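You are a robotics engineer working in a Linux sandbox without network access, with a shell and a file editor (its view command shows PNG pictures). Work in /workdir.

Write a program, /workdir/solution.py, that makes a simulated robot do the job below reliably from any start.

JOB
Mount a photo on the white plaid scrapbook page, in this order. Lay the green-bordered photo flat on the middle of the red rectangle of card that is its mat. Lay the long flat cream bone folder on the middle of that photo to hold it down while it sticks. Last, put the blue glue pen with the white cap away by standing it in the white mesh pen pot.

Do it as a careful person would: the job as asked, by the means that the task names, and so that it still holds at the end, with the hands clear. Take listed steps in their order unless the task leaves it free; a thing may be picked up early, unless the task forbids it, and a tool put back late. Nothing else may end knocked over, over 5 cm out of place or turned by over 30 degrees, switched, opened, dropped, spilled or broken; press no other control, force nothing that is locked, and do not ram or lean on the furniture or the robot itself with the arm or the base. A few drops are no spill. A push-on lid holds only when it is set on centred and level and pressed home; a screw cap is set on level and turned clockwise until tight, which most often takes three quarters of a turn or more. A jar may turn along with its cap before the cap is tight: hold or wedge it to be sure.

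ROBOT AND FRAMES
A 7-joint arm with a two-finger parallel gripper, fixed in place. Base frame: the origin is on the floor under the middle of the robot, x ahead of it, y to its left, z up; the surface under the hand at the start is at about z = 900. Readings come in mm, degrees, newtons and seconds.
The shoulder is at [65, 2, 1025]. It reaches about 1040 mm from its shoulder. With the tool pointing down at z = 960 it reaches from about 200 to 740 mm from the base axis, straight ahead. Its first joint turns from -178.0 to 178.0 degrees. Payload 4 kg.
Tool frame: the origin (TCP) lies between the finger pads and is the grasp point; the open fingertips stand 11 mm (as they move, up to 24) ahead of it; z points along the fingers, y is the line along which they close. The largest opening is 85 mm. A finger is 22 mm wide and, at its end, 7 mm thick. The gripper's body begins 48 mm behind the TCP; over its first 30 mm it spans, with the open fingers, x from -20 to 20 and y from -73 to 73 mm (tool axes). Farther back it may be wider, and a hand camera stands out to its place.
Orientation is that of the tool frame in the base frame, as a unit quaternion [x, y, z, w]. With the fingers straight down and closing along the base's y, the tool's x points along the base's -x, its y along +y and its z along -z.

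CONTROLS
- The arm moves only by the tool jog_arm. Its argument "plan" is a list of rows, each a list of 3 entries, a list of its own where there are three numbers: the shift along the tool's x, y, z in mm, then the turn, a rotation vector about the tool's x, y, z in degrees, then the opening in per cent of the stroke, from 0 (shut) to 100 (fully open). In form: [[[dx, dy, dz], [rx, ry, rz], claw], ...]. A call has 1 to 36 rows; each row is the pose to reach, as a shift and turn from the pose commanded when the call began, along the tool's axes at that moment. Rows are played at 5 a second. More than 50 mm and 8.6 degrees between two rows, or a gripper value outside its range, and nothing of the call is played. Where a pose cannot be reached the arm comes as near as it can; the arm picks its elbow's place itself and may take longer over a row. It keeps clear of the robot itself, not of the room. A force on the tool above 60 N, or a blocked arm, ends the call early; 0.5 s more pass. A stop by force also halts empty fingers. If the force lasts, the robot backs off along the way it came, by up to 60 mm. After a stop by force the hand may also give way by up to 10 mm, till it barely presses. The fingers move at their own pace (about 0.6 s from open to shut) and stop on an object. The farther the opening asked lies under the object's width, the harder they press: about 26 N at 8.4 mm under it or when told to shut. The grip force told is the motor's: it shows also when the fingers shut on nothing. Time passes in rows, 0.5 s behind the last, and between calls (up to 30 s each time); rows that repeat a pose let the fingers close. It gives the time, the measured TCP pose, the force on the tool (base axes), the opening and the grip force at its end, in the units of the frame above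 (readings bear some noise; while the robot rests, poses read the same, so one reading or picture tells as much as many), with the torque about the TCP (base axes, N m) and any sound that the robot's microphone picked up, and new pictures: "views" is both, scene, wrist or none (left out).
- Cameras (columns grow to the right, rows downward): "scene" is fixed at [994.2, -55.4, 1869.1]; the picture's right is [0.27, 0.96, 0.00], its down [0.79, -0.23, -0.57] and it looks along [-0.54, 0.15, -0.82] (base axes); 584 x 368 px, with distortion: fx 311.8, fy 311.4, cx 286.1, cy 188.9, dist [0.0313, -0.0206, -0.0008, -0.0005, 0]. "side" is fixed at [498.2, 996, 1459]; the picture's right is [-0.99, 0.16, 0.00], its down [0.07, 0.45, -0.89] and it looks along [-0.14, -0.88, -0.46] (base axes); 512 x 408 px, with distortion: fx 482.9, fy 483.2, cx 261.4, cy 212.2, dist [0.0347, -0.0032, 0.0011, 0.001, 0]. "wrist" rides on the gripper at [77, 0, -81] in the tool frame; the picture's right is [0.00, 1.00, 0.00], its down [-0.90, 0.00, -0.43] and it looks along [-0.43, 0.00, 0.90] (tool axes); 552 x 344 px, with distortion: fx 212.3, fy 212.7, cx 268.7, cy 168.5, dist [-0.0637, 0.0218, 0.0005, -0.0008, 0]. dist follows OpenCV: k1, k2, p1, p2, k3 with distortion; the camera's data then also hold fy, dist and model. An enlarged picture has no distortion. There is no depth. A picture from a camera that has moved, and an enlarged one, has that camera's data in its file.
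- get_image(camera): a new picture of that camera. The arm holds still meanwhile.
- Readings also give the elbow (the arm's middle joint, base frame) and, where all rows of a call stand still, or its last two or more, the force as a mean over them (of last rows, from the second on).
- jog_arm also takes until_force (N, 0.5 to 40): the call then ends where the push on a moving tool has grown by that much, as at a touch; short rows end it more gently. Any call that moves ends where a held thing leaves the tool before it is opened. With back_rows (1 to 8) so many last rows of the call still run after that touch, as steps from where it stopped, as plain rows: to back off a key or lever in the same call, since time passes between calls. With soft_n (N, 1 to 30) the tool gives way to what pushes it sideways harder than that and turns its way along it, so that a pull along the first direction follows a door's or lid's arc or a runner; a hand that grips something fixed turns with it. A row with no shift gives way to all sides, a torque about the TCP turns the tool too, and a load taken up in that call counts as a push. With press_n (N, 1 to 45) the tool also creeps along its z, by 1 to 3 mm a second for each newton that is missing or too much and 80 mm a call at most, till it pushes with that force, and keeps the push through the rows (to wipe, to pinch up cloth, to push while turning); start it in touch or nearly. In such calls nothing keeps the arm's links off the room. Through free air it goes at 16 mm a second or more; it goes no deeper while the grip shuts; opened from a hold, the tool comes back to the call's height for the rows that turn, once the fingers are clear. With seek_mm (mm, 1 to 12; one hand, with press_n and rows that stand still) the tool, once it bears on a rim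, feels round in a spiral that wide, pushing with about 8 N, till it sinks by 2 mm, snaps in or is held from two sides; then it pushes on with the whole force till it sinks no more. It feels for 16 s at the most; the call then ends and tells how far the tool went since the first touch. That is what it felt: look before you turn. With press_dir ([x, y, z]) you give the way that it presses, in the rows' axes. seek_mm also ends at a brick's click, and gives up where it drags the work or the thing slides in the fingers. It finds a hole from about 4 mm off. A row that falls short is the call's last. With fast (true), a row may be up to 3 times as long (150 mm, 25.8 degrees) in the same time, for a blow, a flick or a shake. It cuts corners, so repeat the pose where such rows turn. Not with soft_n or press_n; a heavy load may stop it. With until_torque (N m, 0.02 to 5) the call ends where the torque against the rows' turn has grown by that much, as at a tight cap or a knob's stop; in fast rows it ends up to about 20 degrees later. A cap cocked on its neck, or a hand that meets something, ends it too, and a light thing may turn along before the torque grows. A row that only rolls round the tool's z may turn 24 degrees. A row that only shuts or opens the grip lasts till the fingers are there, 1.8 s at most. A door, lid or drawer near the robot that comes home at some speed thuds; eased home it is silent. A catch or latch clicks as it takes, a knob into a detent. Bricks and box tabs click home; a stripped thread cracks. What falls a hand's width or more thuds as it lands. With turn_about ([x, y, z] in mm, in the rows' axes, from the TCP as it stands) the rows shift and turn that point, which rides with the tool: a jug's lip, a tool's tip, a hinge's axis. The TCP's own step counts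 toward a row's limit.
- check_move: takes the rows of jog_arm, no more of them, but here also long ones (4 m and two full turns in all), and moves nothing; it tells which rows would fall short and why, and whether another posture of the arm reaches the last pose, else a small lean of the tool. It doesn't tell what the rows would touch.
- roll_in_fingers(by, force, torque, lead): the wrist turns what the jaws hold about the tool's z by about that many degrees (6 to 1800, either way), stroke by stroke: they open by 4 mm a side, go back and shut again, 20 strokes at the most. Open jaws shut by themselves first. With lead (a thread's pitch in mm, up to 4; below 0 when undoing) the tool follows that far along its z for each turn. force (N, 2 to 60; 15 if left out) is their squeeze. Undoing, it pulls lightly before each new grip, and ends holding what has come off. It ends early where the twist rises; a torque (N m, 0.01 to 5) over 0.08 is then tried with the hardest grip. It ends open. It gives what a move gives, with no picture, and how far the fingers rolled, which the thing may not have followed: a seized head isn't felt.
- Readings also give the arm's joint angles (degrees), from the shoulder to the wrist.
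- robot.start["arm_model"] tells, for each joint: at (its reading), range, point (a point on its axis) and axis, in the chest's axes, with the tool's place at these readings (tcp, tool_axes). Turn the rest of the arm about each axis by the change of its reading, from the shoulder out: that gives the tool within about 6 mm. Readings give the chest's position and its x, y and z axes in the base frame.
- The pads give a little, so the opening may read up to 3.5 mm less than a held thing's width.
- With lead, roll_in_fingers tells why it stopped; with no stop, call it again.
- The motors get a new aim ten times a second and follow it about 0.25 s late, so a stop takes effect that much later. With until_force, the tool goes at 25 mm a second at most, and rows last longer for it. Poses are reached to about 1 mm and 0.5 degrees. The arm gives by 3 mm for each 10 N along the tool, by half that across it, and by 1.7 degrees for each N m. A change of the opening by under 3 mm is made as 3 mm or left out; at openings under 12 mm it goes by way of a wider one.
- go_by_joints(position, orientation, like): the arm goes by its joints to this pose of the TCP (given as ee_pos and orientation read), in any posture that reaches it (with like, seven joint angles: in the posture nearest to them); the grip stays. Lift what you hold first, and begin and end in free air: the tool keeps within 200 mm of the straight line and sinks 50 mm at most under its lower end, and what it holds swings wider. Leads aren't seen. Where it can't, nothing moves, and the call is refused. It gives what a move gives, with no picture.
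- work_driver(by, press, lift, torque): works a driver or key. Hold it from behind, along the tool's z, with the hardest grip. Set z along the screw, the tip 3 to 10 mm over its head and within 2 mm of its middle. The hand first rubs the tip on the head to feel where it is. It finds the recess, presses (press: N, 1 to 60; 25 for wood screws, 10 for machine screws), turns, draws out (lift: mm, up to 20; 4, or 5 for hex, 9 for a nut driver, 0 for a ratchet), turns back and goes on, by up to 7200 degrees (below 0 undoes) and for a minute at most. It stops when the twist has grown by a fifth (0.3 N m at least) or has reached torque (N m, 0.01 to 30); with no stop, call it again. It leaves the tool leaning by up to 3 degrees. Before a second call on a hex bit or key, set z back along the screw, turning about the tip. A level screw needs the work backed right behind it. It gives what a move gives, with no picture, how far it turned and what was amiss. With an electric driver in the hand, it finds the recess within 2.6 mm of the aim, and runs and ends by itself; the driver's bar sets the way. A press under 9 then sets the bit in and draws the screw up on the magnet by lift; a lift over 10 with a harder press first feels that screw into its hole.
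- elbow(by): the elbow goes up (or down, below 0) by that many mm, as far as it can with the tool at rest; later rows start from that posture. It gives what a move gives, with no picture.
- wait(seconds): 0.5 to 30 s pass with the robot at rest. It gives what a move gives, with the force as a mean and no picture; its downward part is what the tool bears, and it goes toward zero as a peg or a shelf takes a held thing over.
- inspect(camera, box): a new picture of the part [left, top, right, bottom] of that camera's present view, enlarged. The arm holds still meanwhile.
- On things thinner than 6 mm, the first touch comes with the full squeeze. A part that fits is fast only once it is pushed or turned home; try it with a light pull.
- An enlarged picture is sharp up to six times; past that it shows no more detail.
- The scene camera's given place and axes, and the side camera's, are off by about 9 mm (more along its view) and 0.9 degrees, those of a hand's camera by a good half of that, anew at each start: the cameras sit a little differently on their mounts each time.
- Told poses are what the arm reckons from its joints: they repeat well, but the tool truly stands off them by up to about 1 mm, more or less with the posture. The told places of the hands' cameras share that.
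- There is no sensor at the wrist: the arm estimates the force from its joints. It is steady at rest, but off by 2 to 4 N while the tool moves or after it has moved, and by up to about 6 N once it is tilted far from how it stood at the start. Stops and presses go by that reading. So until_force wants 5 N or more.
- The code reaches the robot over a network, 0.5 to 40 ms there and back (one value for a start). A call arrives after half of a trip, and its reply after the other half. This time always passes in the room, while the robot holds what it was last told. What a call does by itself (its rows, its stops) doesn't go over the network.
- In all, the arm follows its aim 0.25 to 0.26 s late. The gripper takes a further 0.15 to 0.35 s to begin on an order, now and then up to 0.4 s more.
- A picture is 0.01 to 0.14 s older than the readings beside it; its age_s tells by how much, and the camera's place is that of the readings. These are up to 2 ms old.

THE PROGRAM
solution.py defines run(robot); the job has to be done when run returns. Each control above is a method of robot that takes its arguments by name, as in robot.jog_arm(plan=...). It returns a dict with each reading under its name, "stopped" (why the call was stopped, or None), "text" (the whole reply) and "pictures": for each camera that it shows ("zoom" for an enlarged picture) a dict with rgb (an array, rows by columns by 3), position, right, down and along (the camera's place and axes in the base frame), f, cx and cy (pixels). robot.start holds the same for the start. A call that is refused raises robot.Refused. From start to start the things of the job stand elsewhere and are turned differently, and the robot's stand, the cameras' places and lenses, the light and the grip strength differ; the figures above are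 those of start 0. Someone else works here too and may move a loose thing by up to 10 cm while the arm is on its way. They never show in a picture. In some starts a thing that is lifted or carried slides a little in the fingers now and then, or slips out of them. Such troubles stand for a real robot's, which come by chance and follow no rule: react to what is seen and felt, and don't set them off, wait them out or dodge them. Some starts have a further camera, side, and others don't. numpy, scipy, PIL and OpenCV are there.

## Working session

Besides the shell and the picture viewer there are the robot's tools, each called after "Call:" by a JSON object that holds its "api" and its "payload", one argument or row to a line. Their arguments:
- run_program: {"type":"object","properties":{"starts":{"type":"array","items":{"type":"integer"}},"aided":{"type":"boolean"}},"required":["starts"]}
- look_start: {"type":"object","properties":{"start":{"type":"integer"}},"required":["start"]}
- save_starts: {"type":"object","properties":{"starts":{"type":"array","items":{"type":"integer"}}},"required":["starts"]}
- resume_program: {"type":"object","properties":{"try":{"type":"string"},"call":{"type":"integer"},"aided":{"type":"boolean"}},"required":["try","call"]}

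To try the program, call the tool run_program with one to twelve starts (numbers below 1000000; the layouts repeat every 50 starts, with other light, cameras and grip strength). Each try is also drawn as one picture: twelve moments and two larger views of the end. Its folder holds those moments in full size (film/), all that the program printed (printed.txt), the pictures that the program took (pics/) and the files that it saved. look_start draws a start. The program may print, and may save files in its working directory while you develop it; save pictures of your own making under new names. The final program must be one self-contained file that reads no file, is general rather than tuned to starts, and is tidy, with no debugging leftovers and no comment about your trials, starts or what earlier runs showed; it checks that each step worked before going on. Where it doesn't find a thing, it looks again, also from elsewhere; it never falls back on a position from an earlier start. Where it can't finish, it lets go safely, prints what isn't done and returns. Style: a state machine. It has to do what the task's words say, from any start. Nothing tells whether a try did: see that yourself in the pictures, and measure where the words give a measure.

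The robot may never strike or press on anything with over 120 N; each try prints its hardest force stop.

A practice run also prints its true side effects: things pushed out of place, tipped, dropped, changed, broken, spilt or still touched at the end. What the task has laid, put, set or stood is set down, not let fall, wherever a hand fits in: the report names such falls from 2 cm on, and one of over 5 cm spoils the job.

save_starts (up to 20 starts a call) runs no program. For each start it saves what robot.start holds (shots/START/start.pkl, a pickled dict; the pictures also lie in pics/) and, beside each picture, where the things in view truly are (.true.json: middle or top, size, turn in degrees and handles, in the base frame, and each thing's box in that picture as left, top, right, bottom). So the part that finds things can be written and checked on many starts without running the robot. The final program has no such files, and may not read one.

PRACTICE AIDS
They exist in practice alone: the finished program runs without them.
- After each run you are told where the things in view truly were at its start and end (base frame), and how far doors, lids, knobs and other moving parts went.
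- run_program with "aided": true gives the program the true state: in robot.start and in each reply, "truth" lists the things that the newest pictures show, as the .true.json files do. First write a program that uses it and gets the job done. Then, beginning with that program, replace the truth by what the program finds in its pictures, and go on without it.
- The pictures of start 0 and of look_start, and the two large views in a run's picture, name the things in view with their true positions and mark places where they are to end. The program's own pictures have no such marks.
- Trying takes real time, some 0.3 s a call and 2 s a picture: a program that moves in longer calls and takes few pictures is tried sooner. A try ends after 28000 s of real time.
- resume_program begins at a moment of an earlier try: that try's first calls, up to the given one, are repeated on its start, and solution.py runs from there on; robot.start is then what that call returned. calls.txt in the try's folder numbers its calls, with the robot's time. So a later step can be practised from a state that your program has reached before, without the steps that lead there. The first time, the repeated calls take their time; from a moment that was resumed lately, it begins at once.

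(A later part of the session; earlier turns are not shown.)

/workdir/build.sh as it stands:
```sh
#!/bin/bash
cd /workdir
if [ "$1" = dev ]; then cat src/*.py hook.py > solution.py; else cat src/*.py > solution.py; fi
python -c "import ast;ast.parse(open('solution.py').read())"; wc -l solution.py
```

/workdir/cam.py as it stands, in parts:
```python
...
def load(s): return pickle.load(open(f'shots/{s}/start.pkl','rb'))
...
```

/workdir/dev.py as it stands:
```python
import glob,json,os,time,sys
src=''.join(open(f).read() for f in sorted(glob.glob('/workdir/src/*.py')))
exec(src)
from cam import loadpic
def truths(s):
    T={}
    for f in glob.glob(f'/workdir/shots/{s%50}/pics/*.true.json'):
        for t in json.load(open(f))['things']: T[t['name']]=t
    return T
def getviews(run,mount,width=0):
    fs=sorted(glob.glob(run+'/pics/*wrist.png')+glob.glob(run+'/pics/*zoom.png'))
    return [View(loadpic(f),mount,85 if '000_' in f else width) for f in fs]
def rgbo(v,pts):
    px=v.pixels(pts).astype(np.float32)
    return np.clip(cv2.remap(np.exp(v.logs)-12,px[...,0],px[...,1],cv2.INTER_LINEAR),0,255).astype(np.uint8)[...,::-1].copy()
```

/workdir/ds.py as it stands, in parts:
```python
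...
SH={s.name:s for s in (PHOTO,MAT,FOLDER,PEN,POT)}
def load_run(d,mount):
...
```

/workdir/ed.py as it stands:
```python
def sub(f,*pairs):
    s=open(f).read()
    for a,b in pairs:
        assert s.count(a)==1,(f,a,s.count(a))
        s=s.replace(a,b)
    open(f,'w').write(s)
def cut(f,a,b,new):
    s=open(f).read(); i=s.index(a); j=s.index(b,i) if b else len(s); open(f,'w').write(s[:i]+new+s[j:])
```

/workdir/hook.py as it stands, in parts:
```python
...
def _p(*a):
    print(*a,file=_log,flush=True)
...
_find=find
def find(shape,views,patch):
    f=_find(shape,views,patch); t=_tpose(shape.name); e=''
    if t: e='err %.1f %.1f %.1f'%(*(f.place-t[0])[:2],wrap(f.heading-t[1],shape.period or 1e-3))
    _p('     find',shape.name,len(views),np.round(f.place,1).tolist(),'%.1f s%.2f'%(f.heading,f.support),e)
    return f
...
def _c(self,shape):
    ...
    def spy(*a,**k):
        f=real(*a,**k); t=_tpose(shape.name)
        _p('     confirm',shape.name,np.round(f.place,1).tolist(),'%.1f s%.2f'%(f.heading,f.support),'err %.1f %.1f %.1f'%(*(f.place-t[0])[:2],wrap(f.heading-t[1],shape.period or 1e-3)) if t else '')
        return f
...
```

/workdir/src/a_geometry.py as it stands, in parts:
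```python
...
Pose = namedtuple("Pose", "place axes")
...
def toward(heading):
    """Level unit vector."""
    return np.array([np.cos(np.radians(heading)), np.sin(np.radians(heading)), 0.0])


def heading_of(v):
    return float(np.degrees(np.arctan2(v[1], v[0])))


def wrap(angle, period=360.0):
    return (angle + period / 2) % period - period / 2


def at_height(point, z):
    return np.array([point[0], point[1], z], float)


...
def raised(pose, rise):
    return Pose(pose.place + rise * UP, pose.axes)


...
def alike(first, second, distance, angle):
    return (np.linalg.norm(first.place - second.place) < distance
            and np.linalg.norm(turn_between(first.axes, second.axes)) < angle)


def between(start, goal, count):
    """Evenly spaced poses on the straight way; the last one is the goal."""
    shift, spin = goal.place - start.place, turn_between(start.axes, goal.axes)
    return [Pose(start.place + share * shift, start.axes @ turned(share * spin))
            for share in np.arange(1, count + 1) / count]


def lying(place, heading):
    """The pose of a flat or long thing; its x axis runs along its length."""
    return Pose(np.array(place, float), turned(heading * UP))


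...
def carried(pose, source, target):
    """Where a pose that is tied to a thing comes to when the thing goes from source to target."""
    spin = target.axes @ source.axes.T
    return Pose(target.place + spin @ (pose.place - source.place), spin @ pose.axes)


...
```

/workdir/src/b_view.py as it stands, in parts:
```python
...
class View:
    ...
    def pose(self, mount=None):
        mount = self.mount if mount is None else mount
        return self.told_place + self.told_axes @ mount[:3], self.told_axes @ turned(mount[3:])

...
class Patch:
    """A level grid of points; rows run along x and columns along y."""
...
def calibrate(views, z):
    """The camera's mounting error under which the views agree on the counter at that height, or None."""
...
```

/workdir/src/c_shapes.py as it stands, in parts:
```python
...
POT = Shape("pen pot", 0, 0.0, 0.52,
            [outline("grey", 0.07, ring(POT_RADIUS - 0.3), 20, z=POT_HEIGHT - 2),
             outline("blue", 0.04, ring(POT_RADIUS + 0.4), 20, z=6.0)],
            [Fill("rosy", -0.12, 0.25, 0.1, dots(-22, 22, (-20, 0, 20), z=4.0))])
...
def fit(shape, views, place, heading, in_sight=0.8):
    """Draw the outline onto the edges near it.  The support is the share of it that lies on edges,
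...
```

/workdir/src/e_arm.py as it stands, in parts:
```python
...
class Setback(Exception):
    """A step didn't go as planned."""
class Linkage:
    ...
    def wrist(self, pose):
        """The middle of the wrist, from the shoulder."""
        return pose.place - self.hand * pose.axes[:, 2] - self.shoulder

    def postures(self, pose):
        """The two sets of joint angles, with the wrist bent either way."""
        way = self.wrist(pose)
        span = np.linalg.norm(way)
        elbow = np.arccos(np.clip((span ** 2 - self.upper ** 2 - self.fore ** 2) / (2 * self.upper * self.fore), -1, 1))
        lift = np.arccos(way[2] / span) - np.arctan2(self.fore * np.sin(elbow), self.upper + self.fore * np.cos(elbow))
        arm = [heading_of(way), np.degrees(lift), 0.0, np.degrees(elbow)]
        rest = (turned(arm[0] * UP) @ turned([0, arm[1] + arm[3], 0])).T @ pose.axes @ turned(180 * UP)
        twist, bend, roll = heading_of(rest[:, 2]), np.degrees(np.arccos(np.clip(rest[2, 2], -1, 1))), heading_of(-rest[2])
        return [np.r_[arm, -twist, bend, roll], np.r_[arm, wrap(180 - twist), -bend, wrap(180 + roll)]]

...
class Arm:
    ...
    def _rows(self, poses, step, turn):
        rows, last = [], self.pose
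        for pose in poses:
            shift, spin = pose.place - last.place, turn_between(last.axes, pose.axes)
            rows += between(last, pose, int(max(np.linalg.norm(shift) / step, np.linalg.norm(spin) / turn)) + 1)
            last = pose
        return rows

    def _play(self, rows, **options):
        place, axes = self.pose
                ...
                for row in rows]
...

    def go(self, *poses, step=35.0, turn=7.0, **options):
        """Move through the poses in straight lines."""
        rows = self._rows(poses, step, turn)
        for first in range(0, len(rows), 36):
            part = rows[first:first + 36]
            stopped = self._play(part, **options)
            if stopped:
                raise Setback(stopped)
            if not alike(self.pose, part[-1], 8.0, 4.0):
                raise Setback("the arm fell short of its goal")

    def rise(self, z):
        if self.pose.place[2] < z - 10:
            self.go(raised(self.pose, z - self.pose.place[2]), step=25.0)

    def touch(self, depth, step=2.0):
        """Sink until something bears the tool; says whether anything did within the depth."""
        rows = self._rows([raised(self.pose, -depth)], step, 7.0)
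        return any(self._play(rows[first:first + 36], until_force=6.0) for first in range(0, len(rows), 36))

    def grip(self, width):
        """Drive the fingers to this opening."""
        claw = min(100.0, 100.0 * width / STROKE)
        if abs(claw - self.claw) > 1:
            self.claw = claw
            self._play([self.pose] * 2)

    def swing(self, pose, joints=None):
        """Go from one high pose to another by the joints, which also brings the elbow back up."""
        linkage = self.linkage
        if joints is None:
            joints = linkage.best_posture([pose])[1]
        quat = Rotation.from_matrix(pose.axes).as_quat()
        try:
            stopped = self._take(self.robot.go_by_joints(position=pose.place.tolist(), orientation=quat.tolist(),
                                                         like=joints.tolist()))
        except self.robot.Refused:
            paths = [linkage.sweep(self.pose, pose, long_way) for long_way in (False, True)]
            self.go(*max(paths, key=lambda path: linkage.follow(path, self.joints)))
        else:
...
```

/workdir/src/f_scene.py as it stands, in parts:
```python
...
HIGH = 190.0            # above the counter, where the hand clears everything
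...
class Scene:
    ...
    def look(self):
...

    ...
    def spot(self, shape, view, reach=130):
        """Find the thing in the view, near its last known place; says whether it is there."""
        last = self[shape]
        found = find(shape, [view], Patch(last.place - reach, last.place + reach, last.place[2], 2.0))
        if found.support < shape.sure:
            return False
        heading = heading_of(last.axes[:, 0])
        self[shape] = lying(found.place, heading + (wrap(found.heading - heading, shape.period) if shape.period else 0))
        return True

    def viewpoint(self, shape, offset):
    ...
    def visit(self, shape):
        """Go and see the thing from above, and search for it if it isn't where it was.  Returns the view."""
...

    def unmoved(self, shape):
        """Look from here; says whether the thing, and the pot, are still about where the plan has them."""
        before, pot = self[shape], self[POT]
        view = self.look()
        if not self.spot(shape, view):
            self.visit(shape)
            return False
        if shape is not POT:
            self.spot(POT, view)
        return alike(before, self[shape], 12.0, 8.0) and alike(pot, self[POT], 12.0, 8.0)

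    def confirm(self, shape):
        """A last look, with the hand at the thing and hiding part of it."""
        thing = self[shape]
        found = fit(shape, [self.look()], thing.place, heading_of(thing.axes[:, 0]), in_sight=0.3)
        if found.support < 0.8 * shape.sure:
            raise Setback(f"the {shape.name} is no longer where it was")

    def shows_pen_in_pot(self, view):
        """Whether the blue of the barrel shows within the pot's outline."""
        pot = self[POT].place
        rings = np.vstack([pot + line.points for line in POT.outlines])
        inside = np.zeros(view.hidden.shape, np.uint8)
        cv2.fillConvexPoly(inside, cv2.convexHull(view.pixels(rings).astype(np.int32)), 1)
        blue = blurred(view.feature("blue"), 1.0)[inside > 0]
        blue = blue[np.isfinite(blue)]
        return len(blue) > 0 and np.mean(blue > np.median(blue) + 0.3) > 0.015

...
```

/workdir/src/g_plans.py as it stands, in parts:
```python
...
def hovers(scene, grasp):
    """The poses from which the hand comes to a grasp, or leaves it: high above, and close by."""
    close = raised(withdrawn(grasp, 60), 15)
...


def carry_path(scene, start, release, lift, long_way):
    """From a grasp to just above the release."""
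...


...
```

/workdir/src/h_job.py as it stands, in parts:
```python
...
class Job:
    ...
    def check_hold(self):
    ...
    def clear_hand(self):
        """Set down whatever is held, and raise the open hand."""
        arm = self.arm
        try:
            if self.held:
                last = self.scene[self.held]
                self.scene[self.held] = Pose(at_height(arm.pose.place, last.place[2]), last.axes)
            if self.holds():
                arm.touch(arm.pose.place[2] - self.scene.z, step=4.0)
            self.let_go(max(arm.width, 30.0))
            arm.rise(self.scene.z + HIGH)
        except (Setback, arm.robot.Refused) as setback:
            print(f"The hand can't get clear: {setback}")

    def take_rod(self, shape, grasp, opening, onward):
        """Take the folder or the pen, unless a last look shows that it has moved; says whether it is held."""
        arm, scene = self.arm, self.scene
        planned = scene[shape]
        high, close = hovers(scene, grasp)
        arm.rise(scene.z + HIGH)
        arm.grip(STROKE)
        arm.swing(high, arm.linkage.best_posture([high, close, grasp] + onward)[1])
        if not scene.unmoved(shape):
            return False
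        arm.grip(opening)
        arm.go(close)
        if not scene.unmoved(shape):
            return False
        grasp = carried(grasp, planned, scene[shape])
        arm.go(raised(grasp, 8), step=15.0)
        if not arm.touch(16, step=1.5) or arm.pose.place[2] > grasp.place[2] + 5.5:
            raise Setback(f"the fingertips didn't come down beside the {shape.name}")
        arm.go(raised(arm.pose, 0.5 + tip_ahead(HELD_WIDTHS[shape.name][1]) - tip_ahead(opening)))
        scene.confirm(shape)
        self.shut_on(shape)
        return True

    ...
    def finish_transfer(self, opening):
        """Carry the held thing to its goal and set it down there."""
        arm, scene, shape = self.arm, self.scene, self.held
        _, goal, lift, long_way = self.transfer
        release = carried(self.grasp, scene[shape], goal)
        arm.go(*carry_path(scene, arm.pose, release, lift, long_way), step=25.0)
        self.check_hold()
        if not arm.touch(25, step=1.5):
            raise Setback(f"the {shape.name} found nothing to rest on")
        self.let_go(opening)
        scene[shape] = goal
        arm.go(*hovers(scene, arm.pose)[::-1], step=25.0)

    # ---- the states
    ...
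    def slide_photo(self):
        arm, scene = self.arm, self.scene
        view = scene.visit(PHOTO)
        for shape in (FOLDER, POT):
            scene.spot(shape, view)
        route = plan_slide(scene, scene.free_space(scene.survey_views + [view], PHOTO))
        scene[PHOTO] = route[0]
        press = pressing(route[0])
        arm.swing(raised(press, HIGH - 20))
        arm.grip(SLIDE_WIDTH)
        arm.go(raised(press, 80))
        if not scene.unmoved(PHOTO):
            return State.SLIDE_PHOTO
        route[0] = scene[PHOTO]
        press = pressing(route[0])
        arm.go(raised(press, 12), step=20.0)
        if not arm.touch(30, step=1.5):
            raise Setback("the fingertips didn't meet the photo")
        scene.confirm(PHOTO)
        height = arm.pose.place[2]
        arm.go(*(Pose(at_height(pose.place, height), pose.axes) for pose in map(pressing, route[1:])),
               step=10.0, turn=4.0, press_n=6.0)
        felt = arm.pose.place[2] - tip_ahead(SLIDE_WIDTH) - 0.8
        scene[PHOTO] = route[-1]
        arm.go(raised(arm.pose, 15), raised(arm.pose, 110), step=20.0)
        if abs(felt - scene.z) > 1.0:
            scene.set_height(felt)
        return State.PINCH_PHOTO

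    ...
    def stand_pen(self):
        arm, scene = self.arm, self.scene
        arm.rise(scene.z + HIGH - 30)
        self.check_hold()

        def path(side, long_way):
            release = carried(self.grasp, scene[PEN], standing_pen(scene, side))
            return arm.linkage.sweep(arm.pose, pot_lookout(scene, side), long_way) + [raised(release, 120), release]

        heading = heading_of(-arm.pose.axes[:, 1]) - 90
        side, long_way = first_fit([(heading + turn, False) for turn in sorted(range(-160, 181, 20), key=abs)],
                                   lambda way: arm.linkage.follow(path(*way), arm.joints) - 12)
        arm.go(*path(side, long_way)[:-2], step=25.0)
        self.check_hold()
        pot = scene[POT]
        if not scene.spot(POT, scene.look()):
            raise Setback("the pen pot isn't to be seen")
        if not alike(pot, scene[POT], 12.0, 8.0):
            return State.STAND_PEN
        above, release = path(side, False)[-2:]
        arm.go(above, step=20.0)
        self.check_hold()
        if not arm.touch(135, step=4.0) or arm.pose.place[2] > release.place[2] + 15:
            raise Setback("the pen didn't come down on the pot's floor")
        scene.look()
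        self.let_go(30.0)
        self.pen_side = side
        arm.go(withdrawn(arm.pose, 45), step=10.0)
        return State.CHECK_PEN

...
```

```bash
cd /workdir && cat > t9.py <<'E'
from ds import *
np.set_printoptions(linewidth=200,precision=2,suppress=True)
rng=np.random.default_rng(0)
res={}
for d in sorted(glob.glob('runs/01[01]_start*')):
    m=np.zeros(6); V,obs=load_run(d,m)
    if os.path.exists(d+'/mount.npy'): m[:]=np.load(d+'/mount.npy')
    else: m[:]=calibrate(V[:5],900); np.save(d+'/mount.npy',m)
    n=-1; z=0
    for l in open(d+'/log.txt'):
        mm=re.match(r'  #\d+ \S+ t\d+ \[(.*?)\]',l)
        if mm: z=float(mm[1].split(',')[2])
        if re.match(r'  #\d+ (get_image|inspect)',l): n+=1
        mm=re.match(r'     (confirm|find) (photo|bone folder|glue pen)( 1)? (\[.*\]) (\S+) s(\S+) err (\S+) (\S+) (\S+)',l)
        if mm and z<1010 and float(mm[6])>0.3:
            S=SH[mm[2]]._replace(fills=[]); p=np.array(eval(mm[4])); p[:2]-=[float(mm[7]),float(mm[8])]; h=float(mm[5])-float(mm[9])
            key=(mm[1],mm[2]); r=res.setdefault(key,[[],[]])
            r[0].append(fit(S,[V[n]],p,h,0.4).support)
            for k in range(6):
                r[1].append(fit(S,[V[n]],p+rng.uniform(40,90)*toward(rng.uniform(0,360)),h,0.4).support)
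for k,r in res.items(): print(k,len(r[0]),np.sort(r[0])[:4],np.percentile(r[1],[50,90,97,100]))
E
python t9.py
```

```text
('find', 'photo') 13 [0.84 0.84 0.86 0.9 ] [0.17 0.27 0.34 0.52]
('find', 'bone folder') 21 [0.88 0.88 0.9  0.93] [0.21 0.39 0.54 0.68]
('find', 'glue pen') 21 [0.93 0.93 0.95 0.95] [0.12 0.3  0.43 0.7 ]
('confirm', 'photo') 7 [0.86 1.   1.   1.  ] [0.14 0.36 0.42 0.45]
('confirm', 'bone folder') 12 [0.89 0.91 0.91 0.91] [0.2  0.37 0.47 0.56]
('confirm', 'glue pen') 10 [0.81 0.89 0.91 0.92] [0.05 0.28 0.33 0.5 ]
```

```bash
cd /workdir && python - <<'E'
from ed import *
sub('src/f_scene.py',
('''        found = find(shape, [view], Patch(last.place - reach, last.place + reach, last.place[2], 2.0))
        if found.support < shape.sure:
            return False
        heading = heading_of(last.axes[:, 0])
        self[shape] = lying(found.place, heading + (wrap(found.heading - heading, shape.period) if shape.period else 0))
        return True
''','''        patch = Patch(last.place - reach, last.place + reach, last.place[2], 2.0)
        found = find(shape, [view], patch, (last.place, heading_of(last.axes[:, 0])))
        if found.support >= shape.sure:
            self[shape] = lying(found.place, found.heading)
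        return found.support >= shape.sure
'''))
cut('src/f_scene.py','    def unmoved(','    def shows_pen','''    def unmoved(self, shape):
        """Look from here; says whether the thing, and the pot, are still about where the plan has them."""
        before = self[shape]
        view = self.look()
        if not self.spot(shape, view):
            self.visit(shape)
            return False
        return self.pot_unmoved(view) and alike(before, self[shape], 12.0, 8.0)

    def pot_unmoved(self, view):
        before = self[POT]
        self.spot(POT, view)
        return alike(before, self[POT], 12.0, 180.0)

    def confirm(self, shape):
        """A look from close by, where the hand hides and shades part of the thing: only its outline counts."""
        thing, view = self[shape], self.look()
        if fit(shape._replace(fills=[]), [view], thing.place, heading_of(thing.axes[:, 0]), 0.4).support < 0.6:
            raise Setback(f"the {shape.name} is no longer where it was")
        if not self.pot_unmoved(view):
            raise Setback("the pen pot is no longer where it was")

''')
cut('src/e_arm.py','    def go(self','    def grip(','''    def go(self, *poses, step=35.0, turn=7.0, **options):
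        """Move through the poses in straight lines."""
        rows = self._rows(poses, step, turn)
        for first in range(0, len(rows), 36):
            part = rows[first:first + 36]
            stopped = self._play(part, **options)
            if stopped:
                raise Setback(stopped)
            if not alike(self.pose, part[-1], 8.0, 4.0):
                raise Setback("the arm fell short of its goal")

    def rise(self, z):
        """Straight up to that height, or up and inward where the arm isn't long enough."""
        if self.pose.place[2] < z - 10:
            upward = between(self.pose, raised(self.pose, z - self.pose.place[2]), 4)
            self.go(*map(self.linkage.within_reach, upward), step=25.0)

    def lift_off(self):
        """Take the open fingertips off what they press on.  The robot may stop there, as if a load had slipped."""
        self._play(self._rows([raised(self.pose, 15), raised(self.pose, 60)], 15.0, 7.0))

    def touch(self, lowest, highest=-np.inf, step=1.5):
        """Sink until something bears the tool; says whether anything did before `lowest` was reached.
        The force reading drifts, so a stop above `highest` counts only when it comes again."""
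        stop = np.inf
        while True:
            rows = self._rows([Pose(at_height(self.pose.place, lowest), self.pose.axes)], step, 7.0)
            if not any(self._play(rows[first:first + 36], until_force=6.0) for first in range(0, len(rows), 36)):
                return False
            if not highest < self.pose.place[2] < stop - 2:
                return True
            stop = self.pose.place[2]
            self.go(raised(self.pose, 3))

    def set_down(self, z, leeway, step=1.5):
        """Sink to a touch that is expected at this height; says whether it came there."""
        return self.touch(z - 12, z + leeway, step) and self.pose.place[2] <= z + leeway

''')
sub('src/e_arm.py',
('''    def postures(self, pose):''','''    def within_reach(self, pose):
        """The pose, moved level toward the shoulder as far as it has to be for the elbow to stay bent."""
        way = self.wrist(pose)
        span = abs(self.upper + self.fore * np.exp(1j * np.radians(self.limits[3, 0])))
        excess = np.hypot(*way[:2]) - np.sqrt(max(span ** 2 - way[2] ** 2, 0))
        return Pose(pose.place - max(excess, 0) * toward(heading_of(way)), pose.axes)

    def postures(self, pose):'''))
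sub('src/h_job.py',
('arm.touch(arm.pose.place[2] - self.scene.z, step=4.0)','arm.touch(self.scene.z, step=4.0)'),
('''        arm.go(close)
        if not scene.unmoved(shape):
            return False
        grasp = carried(grasp, planned, scene[shape])
        arm.go(raised(grasp, 8), step=15.0)
        if not arm.touch(16, step=1.5) or arm.pose.place[2] > grasp.place[2] + 5.5:
''','''        arm.go(close)
        scene.confirm(shape)
        grasp = carried(grasp, planned, scene[shape])
        arm.go(raised(grasp, 8), step=15.0)
        if not arm.set_down(grasp.place[2], 5.0):
'''),
('''        arm.go(*carry_path(scene, arm.pose, release, lift, long_way), step=25.0)
        self.check_hold()
        if not arm.touch(25, step=1.5):
            raise Setback(f"the {shape.name} found nothing to rest on")
''','''        *way, above = carry_path(scene, arm.pose, release, lift, long_way)
        arm.go(*way, step=25.0)
        arm.go(above, step=15.0)
        self.check_hold()
        if not arm.touch(release.place[2] - 12, release.place[2] + 3):
            raise Setback(f"the {shape.name} found nothing to rest on")
'''),
('''        arm.go(*hovers(scene, arm.pose)[::-1], step=25.0)
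''','''        arm.go(hovers(scene, arm.pose)[1], step=25.0)
        arm.rise(scene.z + HIGH)
'''),
('''        if not arm.touch(30, step=1.5):
            raise''','''        if not arm.set_down(press.place[2], 6.0):
            raise'''),
('''        arm.go(raised(arm.pose, 15), raised(arm.pose, 110), step=20.0)
''','''        arm.lift_off()
        arm.rise(scene.z + 135)
'''),
('''        if not arm.touch(135, step=4.0) or arm.pose.place[2] > release.place[2] + 15:
''','''        if not arm.set_down(release.place[2], 15.0, step=4.0):
'''))
sub('hook.py',('''def find(shape,views,patch):
    f=_find(shape,views,patch);''','''def find(shape,views,patch,expected=None):
    f=_find(shape,views,patch,expected);'''),
('''    if t: e='err''','''    if f.support<0.3 and shape is POT: return f
    if t: e='err'''),
('''        _p('     confirm',''','''        if a[0].fills: return f
        _p('     confirm','''))
E
./build.sh dev; python tab.py 2>/dev/null | head -50
```

```text
1378 solution.py
0 3 (370, 80, -86) (735, 95, 26) (398, 404, -169) (732, -197, -84) (255, 302, 65) [-77, 1, 81] 25 212 (344, 552)
1 3 (320, 80, -86) (685, 95, 26) (333, 300, 88) (682, -197, -84) (238, 279, -77) [-77, 1, 81] 26 212 (344, 552)
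2 3 (370, -20, -86) (735, -5, 26) (300, 239, -89) (732, -297, -84) (379, 295, -64) [-76, 0, 81] 26 212 (344, 552)
3 3 (320, -20, -86) (685, -5, 26) (303, 244, 47) (682, -297, -84) (239, 390, 104) [-77, -1, 81] 26 212 (344, 552)
4 3 (320, -20, -86) (685, -5, 26) (178, 34, -86) (682, -297, -84) (306, 186, -11) [-77, 1, 81] 26 212 (344, 552)
5 3 (370, 30, -86) (735, 45, 26) (265, 273, 40) (732, -247, -84) (431, 334, 162) [-78, 0, 81] 25 212 (344, 552)
6 3 (320, 30, -86) (685, 45, 26) (366, 301, 26) (682, -247, -84) (342, 496, -123) [-76, 0, 81] 25 212 (344, 552)
7 3 (320, 30, -86) (685, 45, 26) (232, 230, -29) (682, -247, -84) (213, 492, -171) [-77, -1, 81] 26 212 (344, 552)
8 3 (320, 30, -86) (685, 45, 26) (223, 197, 147) (682, -247, -84) (267, 422, -28) [-76, 0, 81] 25 212 (344, 552)
9 3 (320, 30, -86) (685, 45, 26) (285, 199, 23) (682, -247, -84) (248, 410, -122) [-76, 0, 81] 25 212 (344, 552)
10 3 (370, 180, -86) (735, 195, 26) (221, 440, -90) (732, -97, -84) (358, 509, 23) [-77, 0, 79] 25 212 (344, 552)
11 3 (320, 30, -86) (685, 45, 26) (225, 179, 75) (682, -247, -84) (233, 395, -117) [-76, 0, 81] 26 212 (344, 552)
12 3 (370, 30, -86) (735, 45, 26) (267, 316, 92) (732, -247, -84) (358, 324, -49) [-76, -1, 81] 26 212 (344, 552)
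13 3 (320, -20, -86) (685, -5, 26) (208, 99, 55) (682, -297, -84) (386, 257, -110) [-77, 0, 81] 26 212 (344, 552)
14 3 (370, 30, -86) (735, 45, 26) (397, 143, 14) (732, -247, -84) (251, 483, 156) [-77, 0, 81] 25 212 (344, 552)
15 3 (370, -20, -86) (735, -5, 26) (397, 71, 180) (732, -297, -84) (312, 247, -132) [-78, 0, 81] 25 212 (344, 552)
16 3 (320, -20, -86) (685, -5, 26) (239, 241, -95) (682, -297, -84) (357, 232, 144) [-77, 1, 81] 25 212 (344, 552)
17 3 (320, -20, -86) (685, -5, 26) (242, 104, 10) (682, -297, -84) (224, 294, -1) [-77, 0, 81] 25 212 (344, 552)
18 3 (320, 30, -86) (685, 45, 26) (376, 193, -100) (682, -247, -84) (343, 390, 23) [-76, 0, 81] 25 212 (344, 552)
19 3 (320, 30, -86) (685, 45, 26) (302, 162, 29) (682, -247, -84) (347, 422, -75) [-77, -1, 81] 26 212 (344, 552)
20 3 (320, 80, -86) (685, 95, 26) (254, 183, -170) (682, -197, -84) (293, 462, -31) [-77, 0, 81] 26 212 (344, 552)
21 3 (370, 30, -86) (735, 45, 26) (240, 268, -90) (732, -247, -84) (394, 224, -110) [-77, 0, 81] 25 212 (344, 552)
22 3 (320, 30, -86) (685, 45, 26) (253, 170, -133) (682, -247, -84) (358, 411, -95) [-76, 0, 79] 25 212 (344, 552)
23 3 (370, -20, -86) (735, -5, 26) (400, 142, 1) (732, -297, -84) (259, 193, -71) [-76, 0, 81] 25 212 (344, 552)
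24 3 (320, 80, -86) (685, 95, 26) (263, 301, -94) (682, -197, -84) (332, 507, -162) [-77, 0, 81] 26 212 (344, 552)
25 3 (320, 30, -86) (685, 45, 26) (284, 278, -19) (682, -247, -84) (229, 416, 42) [-77, -1, 81] 26 212 (344, 552)
26 3 (320, -20, -86) (685, -5, 26) (384, 162, 127) (682, -297, -84) (274, 352, -114) [-77, 0, 81] 25 212 (344, 552)
27 3 (320, -20, -86) (685, -5, 26) (389, 91, 18) (682, -297, -84) (240, 374, 131) [-76, 0, 81] 26 212 (344, 552)
28 3 (320, 30, -86) (685, 45, 26) (185, 208, -103) (682, -247, -84) (322, 462, 152) [-77, -1, 81] 26 212 (344, 552)
29 3 (320, 30, -86) (685, 45, 26) (227, 357, 123) (682, -247, -84) (356, 296, 172) [-78, 0, 81] 25 212 (344, 552)
30 3 (320, 80, -86) (685, 95, 26) (221, 107, 96) (682, -197, -84) (258, 374, -86) [-77, 1, 81] 26 212 (344, 552)
31 3 (320, -20, -86) (685, -5, 26) (240, 202, -24) (682, -297, -84) (365, 433, -76) [-78, 0, 81] 26 212 (344, 552)
32 3 (320, 30, -86) (685, 45, 26) (307, 264, -49) (682, -247, -84) (276, 453, 76) [-76, 0, 81] 25 212 (344, 552)
33 3 (320, 30, -86) (685, 45, 26) (281, 193, 152) (682, -247, -84) (311, 453, -2) [-80, 1, 80] 26 212 (344, 552)
34 3 (370, 30, -86) (735, 45, 26) (278, 113, -110) (732, -247, -84) (276, 304, -34) [-78, 0, 81] 26 212 (344, 552)
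35 3 (370, 30, -86) (735, 45, 26) (322, 311, 157) (732, -247, -84) (406, 529, 60) [-77, 0, 81] 26 212 (344, 552)
36 3 (320, -20, -86) (685, -5, 26) (406, 353, -20) (682, -297, -84) (391, 479, 102) [-77, 0, 81] 25 212 (344, 552)
37 3 (370, 30, -86) (735, 45, 26) (233, 194, 91) (732, -247, -84) (331, 511, 140) [-77, 0, 81] 26 212 (344, 552)
38 3 (320, 80, -86) (685, 95, 26) (233, 138, 76) (682, -197, -84) (293, 506, 59) [-78, 0, 81] 25 212 (344, 552)
39 3 (320, 30, -86) (685, 45, 26) (411, 176, -63) (682, -247, -84) (262, 507, 114) [-76, 1, 81] 25 212 (344, 552)
```

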